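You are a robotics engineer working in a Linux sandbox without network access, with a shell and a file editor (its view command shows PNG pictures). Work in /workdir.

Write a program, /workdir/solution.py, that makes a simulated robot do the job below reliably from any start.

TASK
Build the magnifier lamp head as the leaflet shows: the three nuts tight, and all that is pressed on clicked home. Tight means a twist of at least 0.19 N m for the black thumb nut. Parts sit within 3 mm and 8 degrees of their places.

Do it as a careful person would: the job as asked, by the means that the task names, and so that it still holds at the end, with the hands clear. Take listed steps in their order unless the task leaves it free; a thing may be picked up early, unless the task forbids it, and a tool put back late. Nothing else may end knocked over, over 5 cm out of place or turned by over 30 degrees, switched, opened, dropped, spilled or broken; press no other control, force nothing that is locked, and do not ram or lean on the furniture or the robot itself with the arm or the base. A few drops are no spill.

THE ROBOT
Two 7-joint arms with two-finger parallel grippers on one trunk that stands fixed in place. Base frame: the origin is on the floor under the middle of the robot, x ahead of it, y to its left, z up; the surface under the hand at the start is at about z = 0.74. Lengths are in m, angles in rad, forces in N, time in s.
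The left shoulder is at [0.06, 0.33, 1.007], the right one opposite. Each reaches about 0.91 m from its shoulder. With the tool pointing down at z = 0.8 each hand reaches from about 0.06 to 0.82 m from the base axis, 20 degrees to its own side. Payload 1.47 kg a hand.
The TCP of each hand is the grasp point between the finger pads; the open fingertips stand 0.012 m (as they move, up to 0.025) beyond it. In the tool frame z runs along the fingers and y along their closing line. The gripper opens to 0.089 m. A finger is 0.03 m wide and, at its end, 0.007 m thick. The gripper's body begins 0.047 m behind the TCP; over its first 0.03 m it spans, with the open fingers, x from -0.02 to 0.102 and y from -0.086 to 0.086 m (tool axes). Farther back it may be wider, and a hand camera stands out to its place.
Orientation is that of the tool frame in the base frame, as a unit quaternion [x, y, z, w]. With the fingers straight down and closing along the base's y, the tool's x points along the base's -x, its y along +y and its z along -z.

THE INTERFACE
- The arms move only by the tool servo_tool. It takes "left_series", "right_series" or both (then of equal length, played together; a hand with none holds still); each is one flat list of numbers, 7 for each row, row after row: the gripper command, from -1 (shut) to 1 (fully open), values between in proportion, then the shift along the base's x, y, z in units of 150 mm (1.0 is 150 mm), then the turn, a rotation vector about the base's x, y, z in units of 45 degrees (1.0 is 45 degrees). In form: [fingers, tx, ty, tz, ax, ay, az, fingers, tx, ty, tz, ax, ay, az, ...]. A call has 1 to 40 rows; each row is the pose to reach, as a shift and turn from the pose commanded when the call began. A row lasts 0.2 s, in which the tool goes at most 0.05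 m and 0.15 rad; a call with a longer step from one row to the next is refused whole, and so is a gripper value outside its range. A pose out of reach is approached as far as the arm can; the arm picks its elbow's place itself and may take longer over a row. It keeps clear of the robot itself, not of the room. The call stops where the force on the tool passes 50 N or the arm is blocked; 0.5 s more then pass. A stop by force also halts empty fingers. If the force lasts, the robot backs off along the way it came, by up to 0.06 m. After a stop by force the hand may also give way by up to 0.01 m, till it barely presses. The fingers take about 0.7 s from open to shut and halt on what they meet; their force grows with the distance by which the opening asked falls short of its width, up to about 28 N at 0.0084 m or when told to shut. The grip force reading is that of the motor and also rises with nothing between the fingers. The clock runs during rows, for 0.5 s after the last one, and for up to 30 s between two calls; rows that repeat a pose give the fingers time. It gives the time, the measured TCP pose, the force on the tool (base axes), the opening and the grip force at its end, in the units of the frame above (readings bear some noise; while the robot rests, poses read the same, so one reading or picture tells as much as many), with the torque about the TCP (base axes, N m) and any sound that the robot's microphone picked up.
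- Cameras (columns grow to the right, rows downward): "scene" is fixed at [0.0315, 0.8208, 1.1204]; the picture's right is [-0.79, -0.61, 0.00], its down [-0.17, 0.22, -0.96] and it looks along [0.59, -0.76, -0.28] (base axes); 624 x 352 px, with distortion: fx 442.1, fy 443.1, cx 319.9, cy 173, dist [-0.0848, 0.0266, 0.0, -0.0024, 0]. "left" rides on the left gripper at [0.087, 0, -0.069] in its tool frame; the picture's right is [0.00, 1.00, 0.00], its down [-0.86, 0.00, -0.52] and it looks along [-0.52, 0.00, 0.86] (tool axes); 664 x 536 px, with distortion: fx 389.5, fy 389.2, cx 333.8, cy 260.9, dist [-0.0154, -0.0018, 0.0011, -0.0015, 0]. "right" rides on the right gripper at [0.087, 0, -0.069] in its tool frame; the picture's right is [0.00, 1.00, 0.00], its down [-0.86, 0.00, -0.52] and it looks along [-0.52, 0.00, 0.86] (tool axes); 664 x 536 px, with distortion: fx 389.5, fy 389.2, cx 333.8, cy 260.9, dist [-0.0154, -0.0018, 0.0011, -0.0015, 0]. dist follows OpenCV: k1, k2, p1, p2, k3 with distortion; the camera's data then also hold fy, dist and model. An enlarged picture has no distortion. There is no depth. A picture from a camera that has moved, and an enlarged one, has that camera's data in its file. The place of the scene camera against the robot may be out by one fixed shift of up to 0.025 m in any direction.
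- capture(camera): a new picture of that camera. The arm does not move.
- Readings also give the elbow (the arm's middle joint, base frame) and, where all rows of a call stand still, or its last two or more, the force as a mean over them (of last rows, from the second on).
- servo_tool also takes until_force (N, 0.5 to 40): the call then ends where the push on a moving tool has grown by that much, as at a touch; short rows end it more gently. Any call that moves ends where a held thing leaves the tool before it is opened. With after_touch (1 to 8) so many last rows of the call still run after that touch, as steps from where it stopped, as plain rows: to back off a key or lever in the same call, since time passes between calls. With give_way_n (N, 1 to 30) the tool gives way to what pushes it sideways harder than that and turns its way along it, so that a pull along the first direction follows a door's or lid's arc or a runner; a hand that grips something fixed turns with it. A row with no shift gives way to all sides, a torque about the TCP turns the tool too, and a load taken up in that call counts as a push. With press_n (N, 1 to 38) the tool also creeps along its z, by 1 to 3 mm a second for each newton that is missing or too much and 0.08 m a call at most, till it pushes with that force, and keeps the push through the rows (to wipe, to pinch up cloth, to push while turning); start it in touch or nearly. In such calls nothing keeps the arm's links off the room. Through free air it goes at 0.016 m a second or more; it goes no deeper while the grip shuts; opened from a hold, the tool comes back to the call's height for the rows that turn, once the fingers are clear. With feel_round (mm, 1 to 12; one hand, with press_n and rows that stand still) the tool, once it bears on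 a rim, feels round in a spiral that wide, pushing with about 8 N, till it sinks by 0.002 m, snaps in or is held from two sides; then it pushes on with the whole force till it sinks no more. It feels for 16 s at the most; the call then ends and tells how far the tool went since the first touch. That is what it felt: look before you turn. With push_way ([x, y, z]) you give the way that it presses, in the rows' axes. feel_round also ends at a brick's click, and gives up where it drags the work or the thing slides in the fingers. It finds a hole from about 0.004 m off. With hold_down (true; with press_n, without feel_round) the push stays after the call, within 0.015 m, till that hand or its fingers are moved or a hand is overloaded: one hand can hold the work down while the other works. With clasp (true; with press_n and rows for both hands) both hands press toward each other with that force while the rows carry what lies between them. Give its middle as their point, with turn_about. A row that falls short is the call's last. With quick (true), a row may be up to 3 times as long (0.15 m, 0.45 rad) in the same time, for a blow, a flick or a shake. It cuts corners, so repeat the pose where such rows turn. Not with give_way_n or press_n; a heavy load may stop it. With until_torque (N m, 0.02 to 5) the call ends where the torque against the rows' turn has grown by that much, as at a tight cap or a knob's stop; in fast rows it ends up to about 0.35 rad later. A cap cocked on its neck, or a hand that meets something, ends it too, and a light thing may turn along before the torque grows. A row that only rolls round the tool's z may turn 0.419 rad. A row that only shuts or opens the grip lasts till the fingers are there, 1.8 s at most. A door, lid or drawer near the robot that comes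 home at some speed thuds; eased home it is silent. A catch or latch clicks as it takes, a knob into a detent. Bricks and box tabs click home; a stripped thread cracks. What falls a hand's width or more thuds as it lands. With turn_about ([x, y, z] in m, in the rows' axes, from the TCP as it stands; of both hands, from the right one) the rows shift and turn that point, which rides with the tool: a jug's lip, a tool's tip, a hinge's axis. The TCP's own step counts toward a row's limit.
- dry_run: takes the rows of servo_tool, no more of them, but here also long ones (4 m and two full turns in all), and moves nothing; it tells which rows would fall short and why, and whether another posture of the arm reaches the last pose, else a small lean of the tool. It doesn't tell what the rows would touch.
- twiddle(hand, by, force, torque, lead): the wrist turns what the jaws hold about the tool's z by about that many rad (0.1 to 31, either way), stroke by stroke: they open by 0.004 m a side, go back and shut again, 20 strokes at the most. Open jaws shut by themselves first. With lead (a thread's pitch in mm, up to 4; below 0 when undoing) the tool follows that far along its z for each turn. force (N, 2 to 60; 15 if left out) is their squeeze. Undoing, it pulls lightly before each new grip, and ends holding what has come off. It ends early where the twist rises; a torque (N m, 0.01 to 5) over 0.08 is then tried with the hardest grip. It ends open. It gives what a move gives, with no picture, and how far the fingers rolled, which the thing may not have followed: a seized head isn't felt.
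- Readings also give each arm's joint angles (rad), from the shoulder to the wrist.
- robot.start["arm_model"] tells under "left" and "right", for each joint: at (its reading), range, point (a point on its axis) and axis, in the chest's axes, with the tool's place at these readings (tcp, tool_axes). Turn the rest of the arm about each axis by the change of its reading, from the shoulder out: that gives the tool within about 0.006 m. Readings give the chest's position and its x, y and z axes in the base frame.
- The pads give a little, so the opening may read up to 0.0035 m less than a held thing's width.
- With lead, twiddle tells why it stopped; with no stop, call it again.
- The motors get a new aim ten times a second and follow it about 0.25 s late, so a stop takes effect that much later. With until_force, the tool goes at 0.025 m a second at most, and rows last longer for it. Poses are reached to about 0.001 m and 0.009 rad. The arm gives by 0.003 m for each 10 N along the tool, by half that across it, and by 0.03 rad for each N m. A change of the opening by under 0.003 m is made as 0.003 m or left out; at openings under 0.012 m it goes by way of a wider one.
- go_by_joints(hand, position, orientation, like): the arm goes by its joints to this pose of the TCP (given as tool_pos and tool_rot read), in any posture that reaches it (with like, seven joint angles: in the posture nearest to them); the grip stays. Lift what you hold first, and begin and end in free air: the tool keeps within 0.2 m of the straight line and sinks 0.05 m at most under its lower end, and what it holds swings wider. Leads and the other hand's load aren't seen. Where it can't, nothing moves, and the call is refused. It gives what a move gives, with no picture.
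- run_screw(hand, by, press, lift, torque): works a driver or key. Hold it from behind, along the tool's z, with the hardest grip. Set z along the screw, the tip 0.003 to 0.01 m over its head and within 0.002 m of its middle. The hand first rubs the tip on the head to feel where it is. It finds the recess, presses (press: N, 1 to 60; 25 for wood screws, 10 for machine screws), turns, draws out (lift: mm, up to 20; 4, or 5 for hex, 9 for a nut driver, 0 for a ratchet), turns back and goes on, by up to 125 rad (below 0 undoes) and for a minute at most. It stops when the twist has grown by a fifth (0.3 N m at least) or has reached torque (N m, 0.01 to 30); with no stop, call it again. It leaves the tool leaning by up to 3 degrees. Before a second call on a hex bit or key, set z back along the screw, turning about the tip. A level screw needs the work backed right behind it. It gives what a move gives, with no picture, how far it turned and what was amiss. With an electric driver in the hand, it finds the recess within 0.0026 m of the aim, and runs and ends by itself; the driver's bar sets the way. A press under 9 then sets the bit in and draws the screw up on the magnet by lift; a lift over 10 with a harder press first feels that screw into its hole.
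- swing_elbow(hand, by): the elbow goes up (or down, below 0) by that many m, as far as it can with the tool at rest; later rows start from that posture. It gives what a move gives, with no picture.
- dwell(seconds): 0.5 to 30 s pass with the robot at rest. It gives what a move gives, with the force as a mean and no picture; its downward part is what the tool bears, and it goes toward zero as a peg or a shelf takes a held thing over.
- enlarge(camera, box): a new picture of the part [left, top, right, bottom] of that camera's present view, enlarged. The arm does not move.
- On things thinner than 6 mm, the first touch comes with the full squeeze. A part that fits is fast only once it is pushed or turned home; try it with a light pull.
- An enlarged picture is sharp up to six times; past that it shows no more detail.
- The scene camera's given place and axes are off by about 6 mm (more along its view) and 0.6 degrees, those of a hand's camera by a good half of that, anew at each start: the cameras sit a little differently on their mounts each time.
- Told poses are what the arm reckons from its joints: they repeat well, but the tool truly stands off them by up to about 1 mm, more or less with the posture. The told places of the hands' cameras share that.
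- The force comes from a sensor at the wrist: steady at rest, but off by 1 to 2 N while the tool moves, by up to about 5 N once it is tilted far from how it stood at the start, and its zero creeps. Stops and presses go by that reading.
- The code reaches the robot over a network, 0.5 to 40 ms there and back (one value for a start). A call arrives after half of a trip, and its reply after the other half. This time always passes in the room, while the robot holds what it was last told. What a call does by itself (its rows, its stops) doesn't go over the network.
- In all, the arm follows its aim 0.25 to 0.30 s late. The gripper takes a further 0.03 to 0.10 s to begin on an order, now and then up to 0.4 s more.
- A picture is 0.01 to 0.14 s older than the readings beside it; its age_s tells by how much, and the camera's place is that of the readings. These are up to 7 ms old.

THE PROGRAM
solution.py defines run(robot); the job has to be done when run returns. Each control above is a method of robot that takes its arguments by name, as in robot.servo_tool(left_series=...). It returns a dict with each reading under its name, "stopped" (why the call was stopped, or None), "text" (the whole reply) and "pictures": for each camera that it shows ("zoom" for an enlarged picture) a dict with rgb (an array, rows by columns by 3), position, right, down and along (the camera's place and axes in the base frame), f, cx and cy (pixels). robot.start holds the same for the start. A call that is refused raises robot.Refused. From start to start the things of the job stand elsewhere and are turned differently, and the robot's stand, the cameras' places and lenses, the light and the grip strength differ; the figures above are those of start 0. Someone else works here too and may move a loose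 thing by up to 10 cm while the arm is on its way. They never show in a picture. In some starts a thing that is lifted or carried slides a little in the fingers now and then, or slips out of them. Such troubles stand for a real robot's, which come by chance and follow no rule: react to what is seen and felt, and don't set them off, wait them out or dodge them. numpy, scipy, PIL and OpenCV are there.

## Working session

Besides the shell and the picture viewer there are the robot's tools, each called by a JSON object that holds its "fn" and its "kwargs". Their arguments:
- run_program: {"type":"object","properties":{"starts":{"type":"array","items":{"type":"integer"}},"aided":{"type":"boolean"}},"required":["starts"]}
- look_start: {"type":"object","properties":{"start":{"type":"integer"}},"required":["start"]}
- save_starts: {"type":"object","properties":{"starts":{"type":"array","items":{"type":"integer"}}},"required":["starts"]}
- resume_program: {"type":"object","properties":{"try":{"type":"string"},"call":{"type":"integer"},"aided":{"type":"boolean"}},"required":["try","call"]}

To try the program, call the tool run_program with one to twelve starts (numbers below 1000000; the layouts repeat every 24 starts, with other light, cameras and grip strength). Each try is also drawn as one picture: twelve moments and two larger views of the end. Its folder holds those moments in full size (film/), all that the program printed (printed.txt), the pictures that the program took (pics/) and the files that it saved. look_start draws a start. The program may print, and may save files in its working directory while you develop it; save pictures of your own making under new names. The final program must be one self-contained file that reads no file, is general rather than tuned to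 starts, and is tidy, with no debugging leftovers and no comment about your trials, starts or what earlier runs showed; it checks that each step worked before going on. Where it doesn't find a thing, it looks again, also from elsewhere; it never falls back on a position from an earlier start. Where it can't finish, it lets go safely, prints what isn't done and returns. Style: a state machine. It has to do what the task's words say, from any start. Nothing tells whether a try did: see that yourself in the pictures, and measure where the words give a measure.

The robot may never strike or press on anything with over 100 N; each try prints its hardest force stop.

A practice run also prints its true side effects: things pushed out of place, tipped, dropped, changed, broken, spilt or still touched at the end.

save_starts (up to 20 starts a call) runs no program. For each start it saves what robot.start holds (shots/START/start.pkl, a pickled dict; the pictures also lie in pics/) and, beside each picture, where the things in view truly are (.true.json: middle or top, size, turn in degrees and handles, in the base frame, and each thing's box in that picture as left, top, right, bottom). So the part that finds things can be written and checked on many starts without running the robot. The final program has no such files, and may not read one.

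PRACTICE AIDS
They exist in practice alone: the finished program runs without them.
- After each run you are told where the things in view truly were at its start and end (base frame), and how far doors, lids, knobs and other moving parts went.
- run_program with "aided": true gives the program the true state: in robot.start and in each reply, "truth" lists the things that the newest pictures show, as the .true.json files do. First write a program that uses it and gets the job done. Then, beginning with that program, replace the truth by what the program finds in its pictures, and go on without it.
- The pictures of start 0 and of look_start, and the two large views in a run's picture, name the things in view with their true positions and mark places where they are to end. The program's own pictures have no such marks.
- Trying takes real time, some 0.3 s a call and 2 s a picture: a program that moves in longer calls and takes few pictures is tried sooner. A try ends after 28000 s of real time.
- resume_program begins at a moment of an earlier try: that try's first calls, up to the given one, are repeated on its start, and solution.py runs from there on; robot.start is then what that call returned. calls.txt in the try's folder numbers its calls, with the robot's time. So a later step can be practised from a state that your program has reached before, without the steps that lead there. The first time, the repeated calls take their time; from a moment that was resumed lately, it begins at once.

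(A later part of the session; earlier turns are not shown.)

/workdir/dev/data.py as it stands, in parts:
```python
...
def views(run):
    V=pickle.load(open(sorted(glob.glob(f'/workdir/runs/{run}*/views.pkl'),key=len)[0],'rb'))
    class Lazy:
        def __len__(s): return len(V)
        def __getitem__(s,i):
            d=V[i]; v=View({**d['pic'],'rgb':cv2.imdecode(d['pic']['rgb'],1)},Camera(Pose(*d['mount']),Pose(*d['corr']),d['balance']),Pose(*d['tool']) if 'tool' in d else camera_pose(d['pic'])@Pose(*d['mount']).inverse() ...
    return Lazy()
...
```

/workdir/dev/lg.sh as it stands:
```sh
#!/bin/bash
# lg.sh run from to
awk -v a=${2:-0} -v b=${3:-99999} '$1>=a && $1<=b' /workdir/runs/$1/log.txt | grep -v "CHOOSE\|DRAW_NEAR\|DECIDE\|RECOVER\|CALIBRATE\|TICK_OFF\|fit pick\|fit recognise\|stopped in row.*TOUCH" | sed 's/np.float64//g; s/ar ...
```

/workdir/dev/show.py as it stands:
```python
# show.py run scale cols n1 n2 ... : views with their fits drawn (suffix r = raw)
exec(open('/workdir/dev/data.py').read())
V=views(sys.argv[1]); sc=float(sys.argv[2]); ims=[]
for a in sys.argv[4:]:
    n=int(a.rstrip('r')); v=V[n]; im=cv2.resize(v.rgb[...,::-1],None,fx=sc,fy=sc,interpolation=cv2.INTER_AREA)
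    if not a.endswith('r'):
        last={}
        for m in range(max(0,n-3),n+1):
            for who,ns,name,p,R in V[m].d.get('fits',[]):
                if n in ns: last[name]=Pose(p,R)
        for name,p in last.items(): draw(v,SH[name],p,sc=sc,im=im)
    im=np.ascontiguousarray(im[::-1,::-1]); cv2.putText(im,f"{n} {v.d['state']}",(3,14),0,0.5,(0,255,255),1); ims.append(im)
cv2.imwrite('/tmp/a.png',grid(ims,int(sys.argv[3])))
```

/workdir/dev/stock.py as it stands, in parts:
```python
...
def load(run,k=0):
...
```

```bash
cd /workdir; python3 - <<'E'
import pickle,numpy as np
V=pickle.load(open('runs/038_start9/views.pkl','rb'))
for n in list(range(55,62))+list(range(66,82)):
    v=V[n]
    print(n,v['state'],[(t['name'][:6],(np.array(t['centre'])*1e3).round(1).tolist(),t['tilt'],t['yaw']) for t in v['truth'] if any(k in t['name'] for k in('lens','clamp','cushion'))])
print([t for t in V[70]['truth'] if 'lens' in t['name']])
E
python3 dev/show.py 038_start9 0.75 2 70r 71r 72r 74r
```

```text
55 PICK [('cushio', [622.0, -9.0, 762.0], 0, -156.0), ('magnif', [622.0, -8.0, 774.0], 0, -61.0), ('clamp ', [810.0, -182.0, 756.0], 0, 93.0)]
56 ALIGN [('cushio', [622.0, -9.0, 762.0], 0, -156.0), ('magnif', [622.0, -8.0, 774.0], 0, -61.0), ('clamp ', [617.0, -18.0, 838.0], 4, 152.0)]
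57 ALIGN [('cushio', [622.0, -9.0, 762.0], 0, -156.0), ('magnif', [622.0, -8.0, 774.0], 0, -61.0), ('clamp ', [617.0, -17.0, 811.0], 4, 152.0)]
58 ALIGN [('cushio', [622.0, -9.0, 762.0], 0, -156.0), ('magnif', [622.0, -8.0, 774.0], 0, -61.0), ('clamp ', [617.0, -17.0, 811.0], 4, 152.0)]
59 INSPECT [('cushio', [622.0, -9.0, 762.0], 0, -156.0), ('magnif', [622.0, -8.0, 774.0], 0, -61.0), ('clamp ', [618.0, -17.0, 788.0], 0, 151.0)]
60 INSPECT [('cushio', [622.0, -9.0, 762.0], 0, -156.0), ('magnif', [622.0, -8.0, 774.0], 0, -61.0), ('clamp ', [618.0, -17.0, 788.0], 0, 151.0)]
61 INSPECT [('cushio', [622.0, -9.0, 762.0], 0, -156.0), ('magnif', [622.0, -8.0, 774.0], 0, -61.0), ('clamp ', [618.0, -17.0, 788.0], 0, 151.0)]
66 ALIGN [('cushio', [622.0, -9.0, 762.0], 0, -156.0), ('magnif', [622.0, -8.0, 774.0], 0, -61.0), ('clamp ', [618.0, -17.0, 788.0], 0, 151.0)]
67 ALIGN [('cushio', [622.0, -9.0, 762.0], 0, -156.0), ('magnif', [622.0, -8.0, 774.0], 0, -61.0), ('clamp ', [618.0, -17.0, 788.0], 0, 151.0)]
68 ALIGN [('cushio', [622.0, -9.0, 762.0], 0, -156.0), ('magnif', [622.0, -8.0, 774.0], 0, -61.0), ('clamp ', [618.0, -17.0, 788.0], 0, 151.0)]
69 RUN_DOWN [('cushio', [622.0, -9.0, 762.0], 0, -156.0), ('magnif', [622.0, -8.0, 774.0], 0, -61.0), ('clamp ', [618.0, -17.0, 788.0], 0, 152.0)]
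70 RUN_DOWN [('cushio', [622.0, -9.0, 762.0], 0, -156.0), ('magnif', [622.0, -8.0, 774.0], 0, -61.0), ('clamp ', [618.0, -17.0, 788.0], 0, 152.0)]
71 RUN_DOWN [('cushio', [622.0, -9.0, 762.0], 0, -156.0), ('magnif', [617.0, -6.0, 776.0], 4, -61.0), ('clamp ', [618.0, -18.0, 790.0], 4, 152.0)]
72 RUN_DOWN [('cushio', [622.0, -9.0, 762.0], 0, -156.0), ('magnif', [617.0, -6.0, 776.0], 4, -61.0), ('clamp ', [618.0, -18.0, 790.0], 4, 152.0)]
73 RUN_DOWN [('cushio', [622.0, -9.0, 762.0], 0, -156.0), ('magnif', [617.0, -6.0, 776.0], 4, -61.0), ('clamp ', [618.0, -18.0, 790.0], 4, 152.0)]
74 INSPECT [('cushio', [622.0, -9.0, 762.0], 0, -156.0), ('magnif', [617.0, -6.0, 776.0], 4, -61.0), ('clamp ', [618.0, -18.0, 790.0], 4, 152.0)]
75 INSPECT [('cushio', [622.0, -9.0, 762.0], 0, -156.0), ('magnif', [617.0, -6.0, 776.0], 4, -61.0), ('clamp ', [618.0, -18.0, 790.0], 4, 152.0)]
76 INSPECT [('cushio', [622.0, -9.0, 762.0], 0, -156.0), ('magnif', [617.0, -6.0, 776.0], 4, -61.0), ('clamp ', [618.0, -18.0, 790.0], 4, 152.0)]
77 INSPECT [('cushio', [622.0, -9.0, 762.0], 0, -156.0), ('magnif', [617.0, -6.0, 776.0], 4, -61.0), ('clamp ', [618.0, -18.0, 790.0], 4, 152.0)]
78 INSPECT [('cushio', [622.0, -9.0, 762.0], 0, -156.0), ('magnif', [617.0, -6.0, 776.0], 4, -61.0), ('clamp ', [618.0, -18.0, 790.0], 4, 152.0)]
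79 INSPECT [('cushio', [622.0, -9.0, 762.0], 0, -156.0), ('magnif', [617.0, -6.0, 776.0], 4, -61.0), ('clamp ', [618.0, -18.0, 790.0], 4, 152.0)]
80 SURVEY [('cushio', [622.0, -9.0, 762.0], 0, -156.0), ('magnif', [617.0, -6.0, 776.0], 4, -61.0), ('clamp ', [618.0, -18.0, 790.0], 4, 152.0)]
81 SURVEY [('cushio', [622.0, -9.0, 762.0], 0, -156.0), ('magnif', [617.0, -6.0, 776.0], 4, -61.0), ('clamp ', [618.0, -18.0, 790.0], 4, 152.0)]
[{'name': 'magnifier lens', 'centre': [0.622, -0.008, 0.774], 'size': [0.09, 0.09, 0.015], 'yaw': -61.0, 'tilt': 0, 'foot_top_z': [0.767, 0.782]}]
```

View /tmp/a.png

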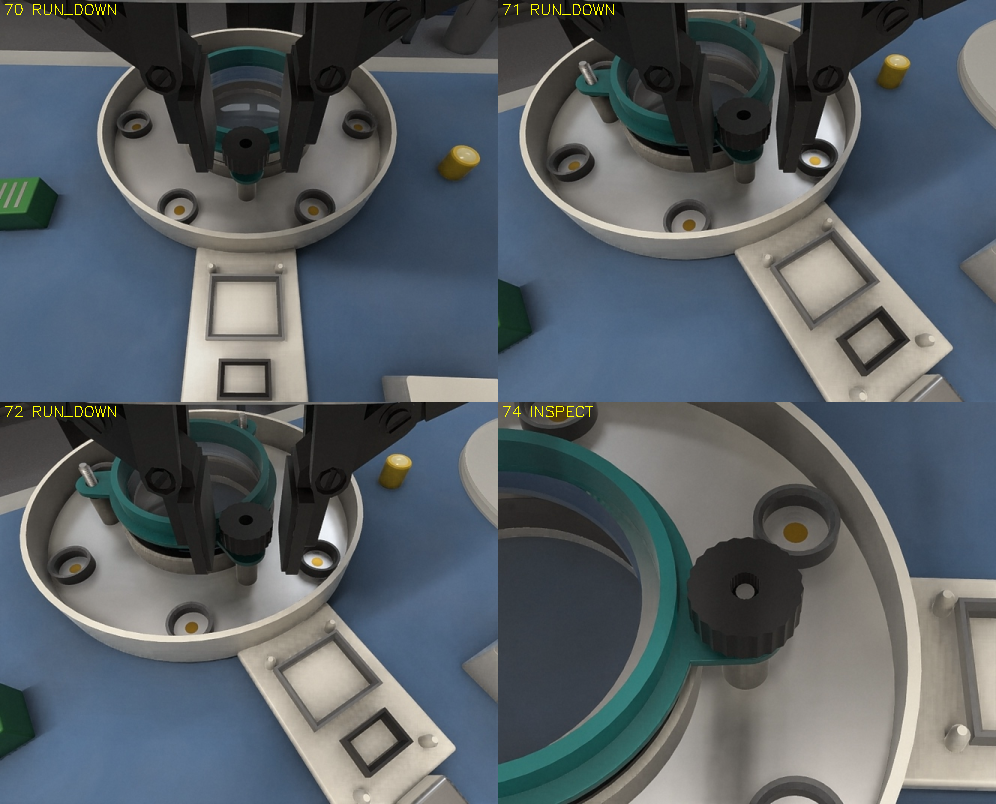

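```bash
cd /workdir; dev/lg.sh 038_start8 200 900 175 | grep -v "fit refit\|stopped in row\|swing" | head -90
```

```text
 211.5 ALIGN fuse #157 r tw -77/-48 e 1.28 [ 0.6 -0.5 -0.9]
 214.7 FAULT drop fuse 150 0
 219.3 TROUBLE the fingers hold 0.0 mm, not the fuse
 219.3 SURVEY fuse #163 r tw -67/-55 e 1.20 [ 0.7 -0.1 -0.6]
 263.2 stock [34, 35, 36, 37, 38, 39, 40, 41] cushio(747,-272) magnif(497,-282) clamp (732,-132) neck h(768,138) diffus(695,320) thumb (626,-324) thumb (475,21) thumb (644,-15
 263.2 INSPECT fuse #193 l tw 7/0 e 1.23 [ 0.2 0.4 -0.2]
 282.8 recognise fuse [43, 44, 45] None was [768.4 57.6 767.5] TRUE [832. -18. 745.] T90 y27.0 0.2s
 282.8 INSPECT fuse #203 l tw -101/-115 e 1.12 [ 0.1 0.6 -0.6]
 294.2 recognise fuse [46, 47, 48] (([831.3, -17.1, 744.5]), 90.5, (12.2)) was [828.8 -15.4 755. ] TRUE [832. -18. 745.] T90 y27.0 0.9s
 294.2 plan None 0.0s
 294.2 plan None 0.3s
 294.2 NUDGE fuse #215 l tw 98/116 e 1.09 [ 0.7 -0.6 0.7]
 316.5 touch 2 [823. -20.3 774.5] [-0.1 -0.1 0.1] 
 316.5 #225 r {'press_n': 3} [813.9 -53.3 770.7] F [0.0, 2.0, 2.5] Tz 0.0 gap 0.0 
 322.0 INSPECT fuse #226 r tw 67/78 e 1.11 [ 0.1 0.4 -0.4]
 337.2 recognise fuse [49, 50, 51] (([829.4, -27.4, 744.8]), 92.5, (-39.8)) was [824.9 -40.8 744.5] TRUE [830. -28. 745.] T90 y29.0 0.9s
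 337.2 plan None 0.0s
 337.2 plan None 0.3s
 337.2 NUDGE fuse #237 l tw -98/-115 e 1.07 [ 0.2 0.6 -0.8]
 362.5 touch 2 [822.7 -26.9 774.9] [-0.8 -0.1 0.8] 
 362.5 #251 r {'press_n': 3} [814.2 -56.2 771.8] F [-0.5, -0.3, 1.3] Tz 0.02 gap 0.0 
 367.4 INSPECT fuse #252 r tw 65/78 e 1.11 [ 0.1 0.4 -0.5]
 385.5 recognise fuse [52, 53, 54] (([827.6, -37.3, 744.5]), 91.6, (-24.9)) was [824. -47.6 744.8] TRUE [828. -38. 745.] T90 y27.0 0.9s
 385.5 plan None 0.0s
 385.5 plan None 0.3s
 385.5 NUDGE fuse #264 l tw 100/115 e 1.07 [ 0.7 -0.5 0.7]
 411.6 touch 2 [820.1 -40.9 774.5] [-0.4 -0.3 0.5] 
 411.6 #278 r {'press_n': 3} [814.9 -59.5 772.3] F [-0.8, 0.4, 2.2] Tz 0.02 gap 0.0 
 415.4 INSPECT fuse #279 r tw -114/-103 e 1.11 [ 0.2 0.3 -0.4]
 431.4 recognise fuse [55, 56, 57] (([827.2, -43.1, 744.5]), 91.7, (-101.4)) was [824. -50.8 744.5] TRUE [828. -44. 745.] T90 y27.0 1.0s
 431.4 plan None 0.0s
 431.4 plan None 0.3s
 431.4 NUDGE fuse #290 l tw -96/-115 e 1.06 [ 0.2 0.7 -0.9]
 456.7 touch 2 [821.5 -45.6 776.2] [-0.6 -0.3 0.8] 
 456.7 #304 r {'press_n': 3} [815.6 -65.4 772.8] F [-0.3, -0.3, 0.6] Tz 0.01 gap 0.0 
 460.8 INSPECT fuse #305 r tw -128/-118 e 1.11 [ 0.1 0.3 -0.4]
 477.8 recognise fuse [58, 59, 60] (([827.9, -46.6, 747.3]), 92.1, (127.2)) was [823.6 -56.6 744.5] TRUE [828. -47. 745.] T90 y22.0 0.8s
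 477.8 plan None 0.0s
 477.8 plan None 0.2s
 477.8 NUDGE fuse #316 l tw 94/114 e 1.04 [-2.3 2.2 1.1]
 501.4 touch 2 [819.9 -49.4 776.5] [-0.3 -0.2 0.6] 
 501.4 #330 r {'press_n': 3} [815.2 -68.9 773.2] F [-0.4, -0.1, 0.3] Tz 0.0 gap 0.0 
 505.5 INSPECT fuse #331 r tw -129/-117 e 1.12 [ 0.1 0.4 -0.4]
 521.9 recognise fuse [61, 62, 63] (([828.3, -51. , 744.5]), 92.4, (-98.8)) was [824.2 -60.1 747.3] TRUE [829. -51. 745.] T90 y17.0 0.8s
 521.9 plan None 0.0s
 521.9 plan None 0.2s
 521.9 NUDGE fuse #342 l tw -96/-116 e 1.04 [ 0.2 0.9 -1. ]
 548.2 touch 2 [821.8 -48.4 775. ] [-0.5 -0.1 0.9] 
 548.2 #355 r {'press_n': 3} [814.5 -60.5 775. ] F [0.9, 1.4, 3.5] Tz -0.01 gap 0.0 
 551.9 INSPECT fuse #356 r tw 63/76 e 1.11 [ 0.1 0.4 -0.5]
 567.8 recognise fuse [64, 65, 66] (([827.1, -54.6, 747.2]), 91.1, (-82.2)) was [823. -60.1 744.5] TRUE [827. -55. 745.] T90 y14.0 0.8s
 567.8 plan None 0.0s
 567.8 plan None 0.2s
 567.8 NUDGE fuse #367 l tw 94/115 e 1.04 [-2.3 2.2 1.1]
 591.2 touch 2 [817.9 -65.7 773.3] [-0.7 -0.2 1.1] 
 591.2 #379 r {'press_n': 3} [813.5 -80.9 772.2] F [-0.8, -0.1, 1.3] Tz -0.02 gap 0.0 
 594.9 INSPECT fuse #380 r tw -115/-103 e 1.12 [ 0.1 0.4 -0.4]
 612.6 recognise fuse [67, 68, 69] (([826.4, -58.2, 744.5]), 89.9, (-168.3)) was [824.4 -64.8 747.2] TRUE [827. -58. 745.] T90 y13.0 0.9s
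 612.6 plan None 0.0s
 612.6 plan None 0.2s
 612.6 NUDGE fuse #392 l tw -90/-115 e 1.06 [ 0.1 0.8 -1.1]
 635.4 touch 2 [821.7 -53.9 776.6] [-0.5 0. 0.6] 
 635.4 #403 r {'press_n': 3} [817.6 -56.3 776.9] F [0.6, 1.2, 2.9] Tz -0.02 gap 0.0 
 637.9 INSPECT fuse #404 r tw 48/59 e 1.11 [ 0.1 0.4 -0.5]
 653.7 recognise fuse [70, 71, 72] (([826.3, -59.2, 747.2]), 91.3, (80.6)) was [823.4 -60. 744.5] TRUE [826. -60. 745.] T90 y9.0 0.9s
 653.7 plan None 0.0s
 661.1 plan right merit 0.66 w 19 pick [823.3 -60.4 773.5] pitch 48 twist -26 spin None rest 48 0.4s
 661.1 INSPECT fuse #420 l tw 83/94 e 1.26 [-0.8 0.3 0.2]
 674.0 recognise fuse [73, 74, 75] (([826. , -58.7, 745.1]), 90.0, (7.5)) was [826.3 -59.2 747.2] TRUE [826. -60. 745.] T90 y9.0 0.9s
 674.0 plan None 0.0s
 674.0 plan None 0.3s
 674.0 NUDGE fuse #430 r tw -110/-116 e 1.10 [ 0.4 -0.2 0.2]
 696.5 touch 2 [819.2 -54.1 774.9] [-0.6 -0.1 0.4] 
 696.5 #443 r {'press_n': 3} [816.5 -58.2 775.8] F [0.8, 0.3, 2.7] Tz 0.0 gap 0.0 
 699.0 INSPECT fuse #444 r tw 65/75 e 1.11 [ 0.2 0.3 -0.4]
 709.7 recognise fuse [76, 77, 78] (([825.5, -60.7, 745.2]), 90.5, (85.4)) was [823.6 -61.2 745.1] TRUE [826. -62. 745.] T90 y5.0 0.8s
 709.7 plan None 0.0s
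 709.7 plan right merit 0.81 w 19 pick [822.4 -61.2 771.5] pitch 48 twist -38 spin None rest 48 0.2s
 709.7 PICK fuse #456 r tw -108/-115 e 1.10 [ 0.5 -0.2 0.3]
 730.0 SET_DOWN fuse #468 r tw -40/-38 e 1.14 [ 0.5 -0.3 -0.3]
 740.9 touch 2.5 [ 649.7 -236.3 781.7] [ 0.4 -1.2 0.6] 
 746.3 INSPECT fuse #478 r tw 28/51 e 1.20 [-0.6 1. -0.7]
 758.5 recognise fuse [80, 81, 82] (([ 651.3, -232.8, 755. ]), 90.5, (-73.5)) was [ 651.4 -233.3 755.6] TRUE [ 651. -234. 755.] T90 y60.0 0.9s
 758.5 GIVE_UP fuse #489 r tw -108/-115 e 1.22 [ 0.4 -0.3 0.2]
 761.3 FINISH fuse #491 r tw -108/-115 e 1.23 [ 0.4 -0.3 0.2]
```

```bash
cd /workdir; dev/lg.sh 038_start7 230 2000 150 | grep -v "fit refit\|stopped in row\|swing\|press_n\|see_hold\|pushed\|touch \|INSERT\|PICK\|ALIGN" | head -100
```

```text
 237.8 FAULT drop yellow bulb unit 70 30
 241.9 TROUBLE the fingers hold 0.0 mm, not the yellow bulb unit
 241.9 SURVEY yellow bulb unit #173 l tw 52/46 e 1.20 [ 0.1 0.3 -0.2]
 288.8 stock [37, 38, 39, 40, 41, 42, 43, 44] cushio(747,-224) magnif(622,-224) clamp (687,-81) neck h(769,187) diffus(714,426) thumb (487,-84) thumb 
 288.8 INSPECT yellow bulb unit #206 l tw 4/-0 e 1.24 [ 0.2 0.2 -0.1]
 309.2 recognise yellow bulb unit [46, 47, 48] None was [678.1 149.7 767.1] TRUE [687. 86. 770.] T33 y-20.0 0.2s
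 309.2 INSPECT yellow bulb unit #216 l tw -102/-114 e 1.18 [-0.1 0.5 -0.4]
 318.4 recognise yellow bulb unit [49, 50, 51] (([686. , 86.5, 769.8]), 33.5, (0.6)) was [688.2 84.1 769. ] TRUE [687. 86. 770.] T33 y-20.0 0.6s
 328.0 recognise thumb nut [52, 53, 54] None was [704.7 72.1 755. ] TRUE [576. -33. 757.] T0 y179.0 0.0s
 328.0 plan None 0.0s
 328.0 plan None 2.9s
 328.0 NUDGE yellow bulb unit #238 l tw -105/-115 e 1.12 [ 0.1 0.5 -0.4]
 357.2 INSPECT yellow bulb unit #250 l tw 89/91 e 1.20 [ 0.5 -0.1 0.1]
 365.7 recognise yellow bulb unit [55, 56, 57] (([655. , 74.3, 766.7]), 88.2, (51.9)) was [658. 86.5 769.8] TRUE [655. 74. 767.] T90 y-125.0 0.5s
 365.7 plan None 0.0s
 365.7 plan left merit 1.88 w 18 pick [656.2 73.4 788.9] pitch 22 twist -17 spin None rest 24 2.9s
 385.8 SET_DOWN yellow bulb unit #274 l tw -12/-18 e 1.24 [ 0.1 0.3 -0.1]
 400.2 INSPECT yellow bulb unit #283 l tw -88/-99 e 1.23 [-0.2 0.8 -0. ]
 410.4 recognise yellow bulb unit [59, 60, 61] (([508.6, -17.3, 758.9]), 90.7, (-30.6)) was [510. -18.4 758.8] TRUE [509. -18. 759.] T90 y150.0 0.6s
 410.4 plan None 0.0s
 417.7 plan right merit 1.50 w 18 pick [517.2 -2.4 780.4] pitch -5 twist 23 spin None rest 72 1.1s
 417.7 INSPECT yellow bulb unit #299 l tw 109/100 e 1.26 [-0.1 -0.2 -0.2]
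 429.0 recognise yellow bulb unit [62, 63, 64] (([509.7, -18.4, 759.1]), 90.4, (-30.5)) was [508.6 -17.3 758.9] TRUE [509. -18. 759.] T90 y150.0 0.6s
 429.0 plan None 0.0s
 429.0 plan right merit 1.51 w 18 pick [518.4 -3.5 780.7] pitch -5 twist 23 spin None rest 72 1.0s
 447.9 SET_DOWN yellow bulb unit #324 r tw 13/23 e 1.24 [ 0.2 0.5 -0.3]
 467.5 INSPECT yellow bulb unit #334 r tw -39/-36 e 1.27 [ 0.4 0.3 -0.1]
 481.1 recognise yellow bulb unit [66, 67, 68] (([507.5, -18.1, 759.1]), 0.2, (10.3)) was [510.4 -18.3 760.9] TRUE [508. -18. 759.] T0 y12.0 0.5s
 481.1 plan left merit 4.13 w 18 pick [502.1 -19.1 784. ] pitch 0 twist 49 spin 30 rest None 1.2s
 529.2 DONE yellow bulb unit [678.3 149.5 767.3] TRUE [679. 149. 767.] T0 y32.0
 529.2 INSPECT yellow bulb unit #387 l tw 54/47 e 1.20 [ 0.1 0.3 -0.2]
 539.3 recognise yellow bulb unit [74, 75, 76] (([505.3, 410.2, 759. ]), 0.1, (0.2)) was [505.2 411.1 755. ] TRUE [506. 410. 759.] T0 y-29.0 0.6s
 539.3 plan left merit 4.24 w 18 pick [510.8 410.2 783.9] pitch 0 twist -10 spin 330 rest None 1.4s
 587.1 DONE yellow bulb unit [532.5 149.4 767.2] TRUE [533. 149. 767.] T0 y-59.0
 587.1 INSPECT yellow bulb unit #439 l tw -3/-9 e 1.28 [-0. 0.4 -0.1]
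 597.1 recognise yellow bulb unit [82, 83, 84] (([647.5, 239.8, 758.9]), 0.1, (6.1)) was [649.2 238.6 755. ] TRUE [648. 239. 759.] T0 y52.0 0.6s
 597.1 plan None 1.4s
 597.1 TROUBLE no hand can get to the seat of the yellow bulb unit
 602.4 SURVEY yellow bulb unit #451 l tw 112/115 e 1.23 [ 0.3 -0.2 0.1]
 646.4 stock [85, 86, 87, 88, 89, 90, 91, 92] cushio(747,-224) magnif(622,-224) clamp (687,-81) neck h(769,187) diffus(714,427) thumb (487,-84) thumb 
 646.4 INSPECT yellow bulb unit #482 l tw 8/-0 e 1.24 [ 0. 0.4 -0.2]
 667.3 recognise yellow bulb unit [94, 95, 96] (([647.3, 239.4, 758.9]), 0.1, (6.1)) was [649.2 238.6 755. ] TRUE [648. 239. 759.] T0 y52.0 0.6s
 667.3 plan None 1.4s
 667.3 TROUBLE no hand can get to the seat of the yellow bulb unit
 672.5 SURVEY yellow bulb unit #494 l tw -97/-115 e 1.21 [-0.5 0.8 -0.5]
 718.2 stock [97, 98, 99, 100, 101, 102, 103, 104] cushio(747,-224) magnif(622,-224) clamp (687,-81) neck h(769,187) diffus(714,426) thumb (487,-85) t
 718.2 INSPECT yellow bulb unit #525 l tw 8/0 e 1.24 [ 0. 0.4 -0.2]
 738.7 recognise yellow bulb unit [106, 107, 108] (([647.3, 239.3, 758.9]), 0.1, (6.7)) was [649.2 243.1 755. ] TRUE [648. 239. 759.] T0 y52.0 0.6s
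 738.7 plan left merit 4.05 w 18 pick [645.2 244.5 783.8] pitch 0 twist -60 spin -15 rest None 2.0s
 796.7 DONE yellow bulb unit [605.5 23.5 767. ] TRUE [606. 23. 767.] T0 y31.0
 796.7 INSPECT purple bulb unit #589 l tw -57/-62 e 1.21 [ 0.3 0.2 -0.1]
 807.4 recognise purple bulb unit [114, 115, 116] (([464.6, 305. , 748.9]), 89.4, (-76.6)) was [466.2 303.1 755. ] TRUE [465. 305. 749.] T90 y100.0 0.
 807.4 plan None 0.0s
 811.7 plan right merit 0.57 w 18 pick [443.2 301.2 769.4] pitch -10 twist 126 spin None rest 72 0.9s
 811.7 INSPECT purple bulb unit #603 l tw 104/100 e 1.26 [-0.3 -0.1 -0.1]
 825.7 recognise purple bulb unit [117, 118, 119] (([466.4, 304.3, 748.8]), 89.4, (-76.7)) was [464.6 305. 748.9] TRUE [465. 305. 749.] T90 y100.0 0.6
 825.7 plan None 0.0s
 825.7 plan right merit 0.56 w 18 pick [445. 300.5 769.4] pitch -10 twist 126 spin None rest 72 0.8s
 846.4 SET_DOWN purple bulb unit #631 r tw 116/126 e 1.08 [ 0.8 0.9 -1. ]
 867.7 INSPECT purple bulb unit #641 r tw -15/7 e 1.10 [ 0.4 1.3 -1.1]
 881.9 recognise purple bulb unit [121, 122, 123] (([506.6, 273.5, 759. ]), 0.1, (0.5)) was [509.1 274.2 760.3] TRUE [507. 273. 759.] T0 y25.0 0.6s
 881.9 plan left merit 4.26 w 18 pick [501.3 274.9 783.9] pitch 0 twist -7 spin -15 rest None 1.2s
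 912.2 FAULT drop purple bulb unit -60 20
 916.8 TROUBLE the fingers hold 0.0 mm, not the purple bulb unit
 919.1 JOINTS right None
 924.1 SURVEY purple bulb unit #684 l tw 1/-7 e 1.17 [ 0.2 0.4 -0.3]
 975.0 stock [125, 126, 127, 128, 129, 130, 131, 132] cushio(747,-224) magnif(621,-223) clamp (686,-81) neck h(769,187) diffus(714,426) thumb (487,-84
 975.0 INSPECT purple bulb unit #718 l tw 14/-0 e 1.23 [-0.2 0.7 -0.4]
 994.9 recognise purple bulb unit [134, 135, 136] None was [678.1 65.6 767.1] TRUE [561. 145. 767.] T90 y-41.0 0.2s
 994.9 INSPECT purple bulb unit #728 l tw -96/-115 e 1.13 [-0.1 0.9 -0.8]
 1005.9 recognise purple bulb unit [137, 138, 139] (([560.4, 145. , 766.9]), 89.4, (-41.6)) was [560.7 145.6 769. ] TRUE [561. 145. 767.] T90 y-41.0 0
 1005.9 plan None 0.0s
 1005.9 plan None 2.4s
 1005.9 NUDGE purple bulb unit #740 l tw 113/115 e 1.26 [ 0.5 -0.1 0.1]
 1030.5 INSPECT purple bulb unit #749 l tw -36/-41 e 1.27 [ 0.2 0.3 -0.1]
 1040.2 recognise purple bulb unit [140, 141, 142] None was [543.1 127.7 766.9] TRUE [556. 149. 767.] T90 y-34.0 0.0s
 1040.2 INSPECT purple bulb unit #759 l tw 113/115 e 1.27 [ 0.5 -0.1 0.1]
 1049.9 recognise purple bulb unit [143, 144, 145] (([559.4, 337.3, 759. ]), 0.2, (-1.1)) was [559.2 337.6 755. ] TRUE [560. 337. 759.] T0 y26.0 0.6s
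 1049.9 plan left merit 4.19 w 18 pick [553.9 337.4 783.9] pitch 0 twist -2 spin 330 rest None 1.0s
 1108.8 DONE purple bulb unit [678.1 65.4 767.3] TRUE [679. 65. 767.] T0 y-3.0
 1108.8 INSPECT purple bulb unit #823 l tw -3/-7 e 1.18 [ 0.3 0.2 -0.1]
 1119.8 recognise purple bulb unit [151, 152, 153] (([556.2, 525. , 749.1]), 0.2, (5.3)) was [557.7 523.6 755. ] TRUE [557. 525. 749.] T0 y17.0 0.6s
 1119.8 plan left merit 3.59 w 18 pick [557.1 530.5 774. ] pitch 0 twist 58 spin 195 rest None 0.8s
 1182.9 DONE purple bulb unit [605.3 191.7 767.2] TRUE [606. 191. 767.] T0 y-153.0
 1182.9 TROUBLE no purple bulb unit is in sight
 1182.9 SURVEY purple bulb unit #891 l tw -70/-76 e 1.25 [-0. 0.3 -0.1]
 1228.1 stock [159, 160, 161, 162, 163, 164, 165, 166] cushio(747,-224) magnif(621,-223) clamp (686,-81) neck h(769,187) diffus(714,426) thumb (487,-8
 1228.1 INSPECT purple bulb unit #922 l tw -3/-0 e 1.25 [ 0.5 -0.1 0.1]
 1247.7 recognise purple bulb unit [168, 169, 170] (([556. , 149.6, 767. ]), 90.1, (-33.3)) was [557.7 148.6 769. ] TRUE [556. 149. 767.] T90 y-33.0 0
 1247.7 plan None 0.0s
 1247.7 TROUBLE no hand can get to the seat of the purple bulb unit
 1251.4 SURVEY purple bulb unit #934 l tw 107/115 e 1.27 [ 0.8 -0.5 0.2]
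 1295.1 stock [171, 172, 173, 174, 175, 176, 177, 178] cushio(747,-224) magnif(622,-224) clamp (686,-81) neck h(769,188) diffus(714,426) thumb (489,-8
 1295.1 INSPECT purple bulb unit #965 l tw 4/-0 e 1.25 [ 0.2 0.2 -0.1]
 1314.0 recognise purple bulb unit [180, 181, 182] (([555.7, 149.6, 767. ]), 90.1, (-33.2)) was [556.2 148.6 769. ] TRUE [556. 149. 767.] T90 y-33.0 0
 1314.0 plan None 0.0s
 1314.0 TROUBLE no hand can get to the seat of the purple bulb unit
 1317.8 SURVEY purple bulb unit #977 l tw -105/-115 e 1.26 [-0.1 0.5 -0.3]
 1363.0 stock [183, 184, 185, 186, 187, 188, 189, 190] cushio(747,-224) magnif(622,-223) clamp (687,-81) neck h(769,188) diffus(714,426) thumb (487,-8
 1363.0 INSPECT purple bulb unit #1009 l tw 2/1 e 1.25 [ 0.3 0.1 -0. ]
```

```bash
cd /workdir; grep "stock" runs/038_start7/log.txt | sed -n '3p;7p' | cut -c1-900; cat dev/stock.py; cat dev/data.py; sed -n 1,40p dev/awk.py
```

```text
  646.4   stock [85, 86, 87, 88, 89, 90, 91, 92] cushio(747,-224) magnif(622,-224) clamp (687,-81) neck h(769,187) diffus(714,427) thumb (487,-84) thumb (576,-33) thumb (529,-204) thumb (528,60) thumb (588,-238) thumb (757,-304) thumb (603,2) yellow(649,239) purple(468,305) purple(559,338) purple(558,524) fuse(571,-151) lamp d(775,-307) dimmer(801,-36) housing [605.4 107.6 750. ] tilt 0.0 az 0 yaw 0.1 mat [651.1 107.1 750. ] [163.9 399.5   0. ] 0.16 8.9s
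 1295.1   stock [171, 172, 173, 174, 175, 176, 177, 178] cushio(747,-224) magnif(622,-224) clamp (686,-81) neck h(769,188) diffus(714,426) thumb (489,-85) thumb (531,-204) thumb (576,-36) thumb (516,53) thumb (589,-207) thumb (744,566) thumb (621,3) thumb (481,-352) purple(556,149) purple(607,218) fuse(573,-150) lamp d(769,-301) dimmer(801,-34) housing [605.4 107.8 749.8] tilt 0.0 az 0 yaw 0.1 mat [651.1 107.1 750. ] [163.9 399.5   0. ] 0.16 8.3s
# stock.py run [k]: redo the k-th survey of a run offline
exec(open('/workdir/dev/data.py').read())
import re
def load(run,k=0):
    V=views(run); lines=open(sorted(glob.glob(f'/workdir/runs/{run}*/log.txt'),key=len)[0]).read().split('\n')
    idx=[i for i,l in enumerate(lines) if ' stock [' in l][k]; l=lines[idx]
    ns=eval(re.search(r'stock (\[.*?\])',l)[1]); f=lambda s:np.array(s.split(),float)
    m=re.search(r'housing \[(.*?)\] tilt.*yaw (\S+) mat \[(.*?)\] \[(.*?)\] (\S+)',l)
    b=Bench(level(f(m[1])*MM,float(m[2])*DEG)); b.lay_out(level(f(m[3])*MM,float(m[5])*DEG),*f(m[4])[:2])
    n=sum(' TICK_OFF ' in q for q in lines[:idx])
    for seat in LEAFLET[:n]: b.seated[seat]=seat.pose()
    return V,b,[V[i] for i in ns],n,l
if __name__=='__main__':
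    for a in sys.argv[1:]:
        run,_,k=a.partition(':'); V,b,vs,n,l=load(run,int(k or 0)); t=time.time()
        b.take_stock(vs,list(dict.fromkeys(s.kind for s in LEAFLET[n:])))
        print(a,n,f'{time.time()-t:.0f}s',' '.join(f"{th.kind.name[:4]}({th.middle[0]*1e3:.0f},{th.middle[1]*1e3:.0f}"+(f",{th.middle[2]*1e3:.0f},T{th.pose.tilt/DEG:.0f})" if th.known else ")") for th in b.things))
import pickle,glob,sys,time,numpy as np,cv2,os
np.set_printoptions(precision=1,suppress=True,linewidth=190)
for f in sorted(glob.glob('/workdir/src/[a-z]_*.py')): exec(compile(open(f).read(),f,'exec'))
def views(run):
    V=pickle.load(open(sorted(glob.glob(f'/workdir/runs/{run}*/views.pkl'),key=len)[0],'rb'))
    class Lazy:
        def __len__(s): return len(V)
        def __getitem__(s,i):
            d=V[i]; v=View({**d['pic'],'rgb':cv2.imdecode(d['pic']['rgb'],1)},Camera(Pose(*d['mount']),Pose(*d['corr']),d['balance']),Pose(*d['tool']) if 'tool' in d else camera_pose(d['pic'])@Pose(*d['mount']).inverse(),d['gap']); v.d=d; return v
    return Lazy()
def draw(v,shape,pose,cover=(),sc=1.0,window=0.8e-3,im=None):
    if im is None: im=cv2.resize(v.rgb[...,::-1],None,fx=sc,fy=sc,interpolation=cv2.INTER_CUBIC)
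    P,pl,seen=trace(v,shape,pose,window,cover); m=np.abs((pl*(P-v.camera.p)).sum(1))<window/2
    for u,s in zip((v.project(P)+0.5)*sc-0.5,seen&m): cv2.circle(im,(int(u[0]*16),int(u[1]*16)),20,(0,255,0) if s else (0,0,255),-1,cv2.LINE_AA,4)
    return im
def grid(ims,cols):
    h=max(i.shape[0] for i in ims); w=max(i.shape[1] for i in ims)
    ims=[np.pad(i,((0,h-i.shape[0]),(0,w-i.shape[1]),(0,0))) for i in ims]
    while len(ims)%cols: ims=ims+[ims[0]*0]
    return np.vstack([np.hstack(ims[i:i+cols]) for i in range(0,len(ims),cols)])
SH={k.name:k.shape for k in KINDS}; SH['housing']=HOUSING
# offline planner on awkward resting places
import sys; ARGS=sys.argv[1:]; sys.argv=sys.argv[:1]
__name__='x'
exec(open('/workdir/dev/stock.py').read())
st=pickle.load(open('/workdir/shots/0/start.pkl','rb'))
arms=[Arm(None,s,dict(st)) for s in ('left','right')]
Arm.can_reach=lambda s,g:True
def case(run,k,ns,kind,near,seated):
    V,b,vs,n,l=load(run,k); b.seated={s:s.pose() for s in LEAFLET[:seated]}
    th=Thing(kind,Pose(np.array(near)*MM-kind.shape.middle),known=False); b.things=[th]
    th.pose=b.recognise([V[i] for i in ns],th); th.known=True
    return b,th
def tell(b,th,seat):
    pl=Planner(b,arms); t=time.time()
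    p=pl.to_seat(th,seat,arms[0]) or pl.to_rest(th,seat)
    if p: return f"plan {p.arm.side} merit {p.merit:.2f} w {p.width*1e3:.0f} open {p.opening*1e3:.0f} pitch {pitch_of(p.pick.R)/DEG:.0f} rel {p.release_pitch/DEG:.0f} {time.time()-t:.1f}s"
    try: a,tool,push=pl.for_nudge(th); return f"nudge {a.side} {tool.p*1e3} tilt {180-tool.tilt/DEG:.0f} by {push*1e3} {time.time()-t:.1f}s"
    except Trouble as e: return f'NONE {time.time()-t:.1f}s'
if not ARGS:
  for c,seat in ((('037_start7',1,[104,105,106],YELLOW_BULB,(629,25,767),0),8),(('037_start7',1,[104,105,106],YELLOW_BULB,(629,25,767),7),7),(('037_start8',1,[46,47,48],FUSE,(835,91,750),12),12),(('037_start10',1,[50,51,52],KNOB,(825,208,750),15),15)):
    b,th=case(*c); print(th.kind.name,th.middle*1e3,th.pose.R[:,2],tell(b,th,LEAFLET[seat]))
def sample(rng,zone,idx):
    V,b,vs,n,l=BASE; b.seated={s:s.pose() for s in LEAFLET[:idx]}; kind=LEAFLET[idx].kind; sh=kind.shape; skin=sh.skin(3*MM)
    H=b.housing; hx=b.mat[0].solids[0].high[0]; mc=b.mat[1].p
    for _ in range(999):
        R=turn(UP*rng.uniform(0,7))@turn(np.array([(0,0,0),(180,0,0),(90,0,0),(0,90,0),(0,90,0),(0,90,0)][rng.integers(6)])*DEG)
        if zone=='channel': p=H@(heading(rng.uniform(0,7))*rng.uniform(60,90)*MM); z=0.758
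        if zone=='well': p=H@(heading(rng.uniform(0,7))*rng.uniform(0,30)*MM); z=0.771
        if zone=='neck': p=H@(np.array([rng.uniform(105,200),rng.uniform(-60,60),0])*MM); z=0.75
        if zone=='outside': p=H@(heading(rng.uniform(0,7))*rng.uniform(110,130)*MM); z=0.75
        if zone=='back': p=mc+(hx+rng.uniform(5,22)*MM,rng.uniform(-0.2,0.2),0); z=0.74
        if zone=='front': p=mc+(-hx-rng.uniform(5,16)*MM,rng.uniform(-0.3,0.3),0); z=0.74
        pose=Pose(p-R@sh.middle,R); pose=pose.shifted(UP*(z+0.4*MM-(pose@skin)[:,2].min()))
        def free(pose):
            P=pose@skin
            return min(s.distance(q.inverse()@P).min() for s,q in b.scenery()+[b.mat])>0 and P[:,0].max()<mc[0]+hx+0.03
        if not free(pose): continue
        way=heading(rng.uniform(0,7))
        for k in range(12):
            if not free(pose.shifted(way*MM)): break
```

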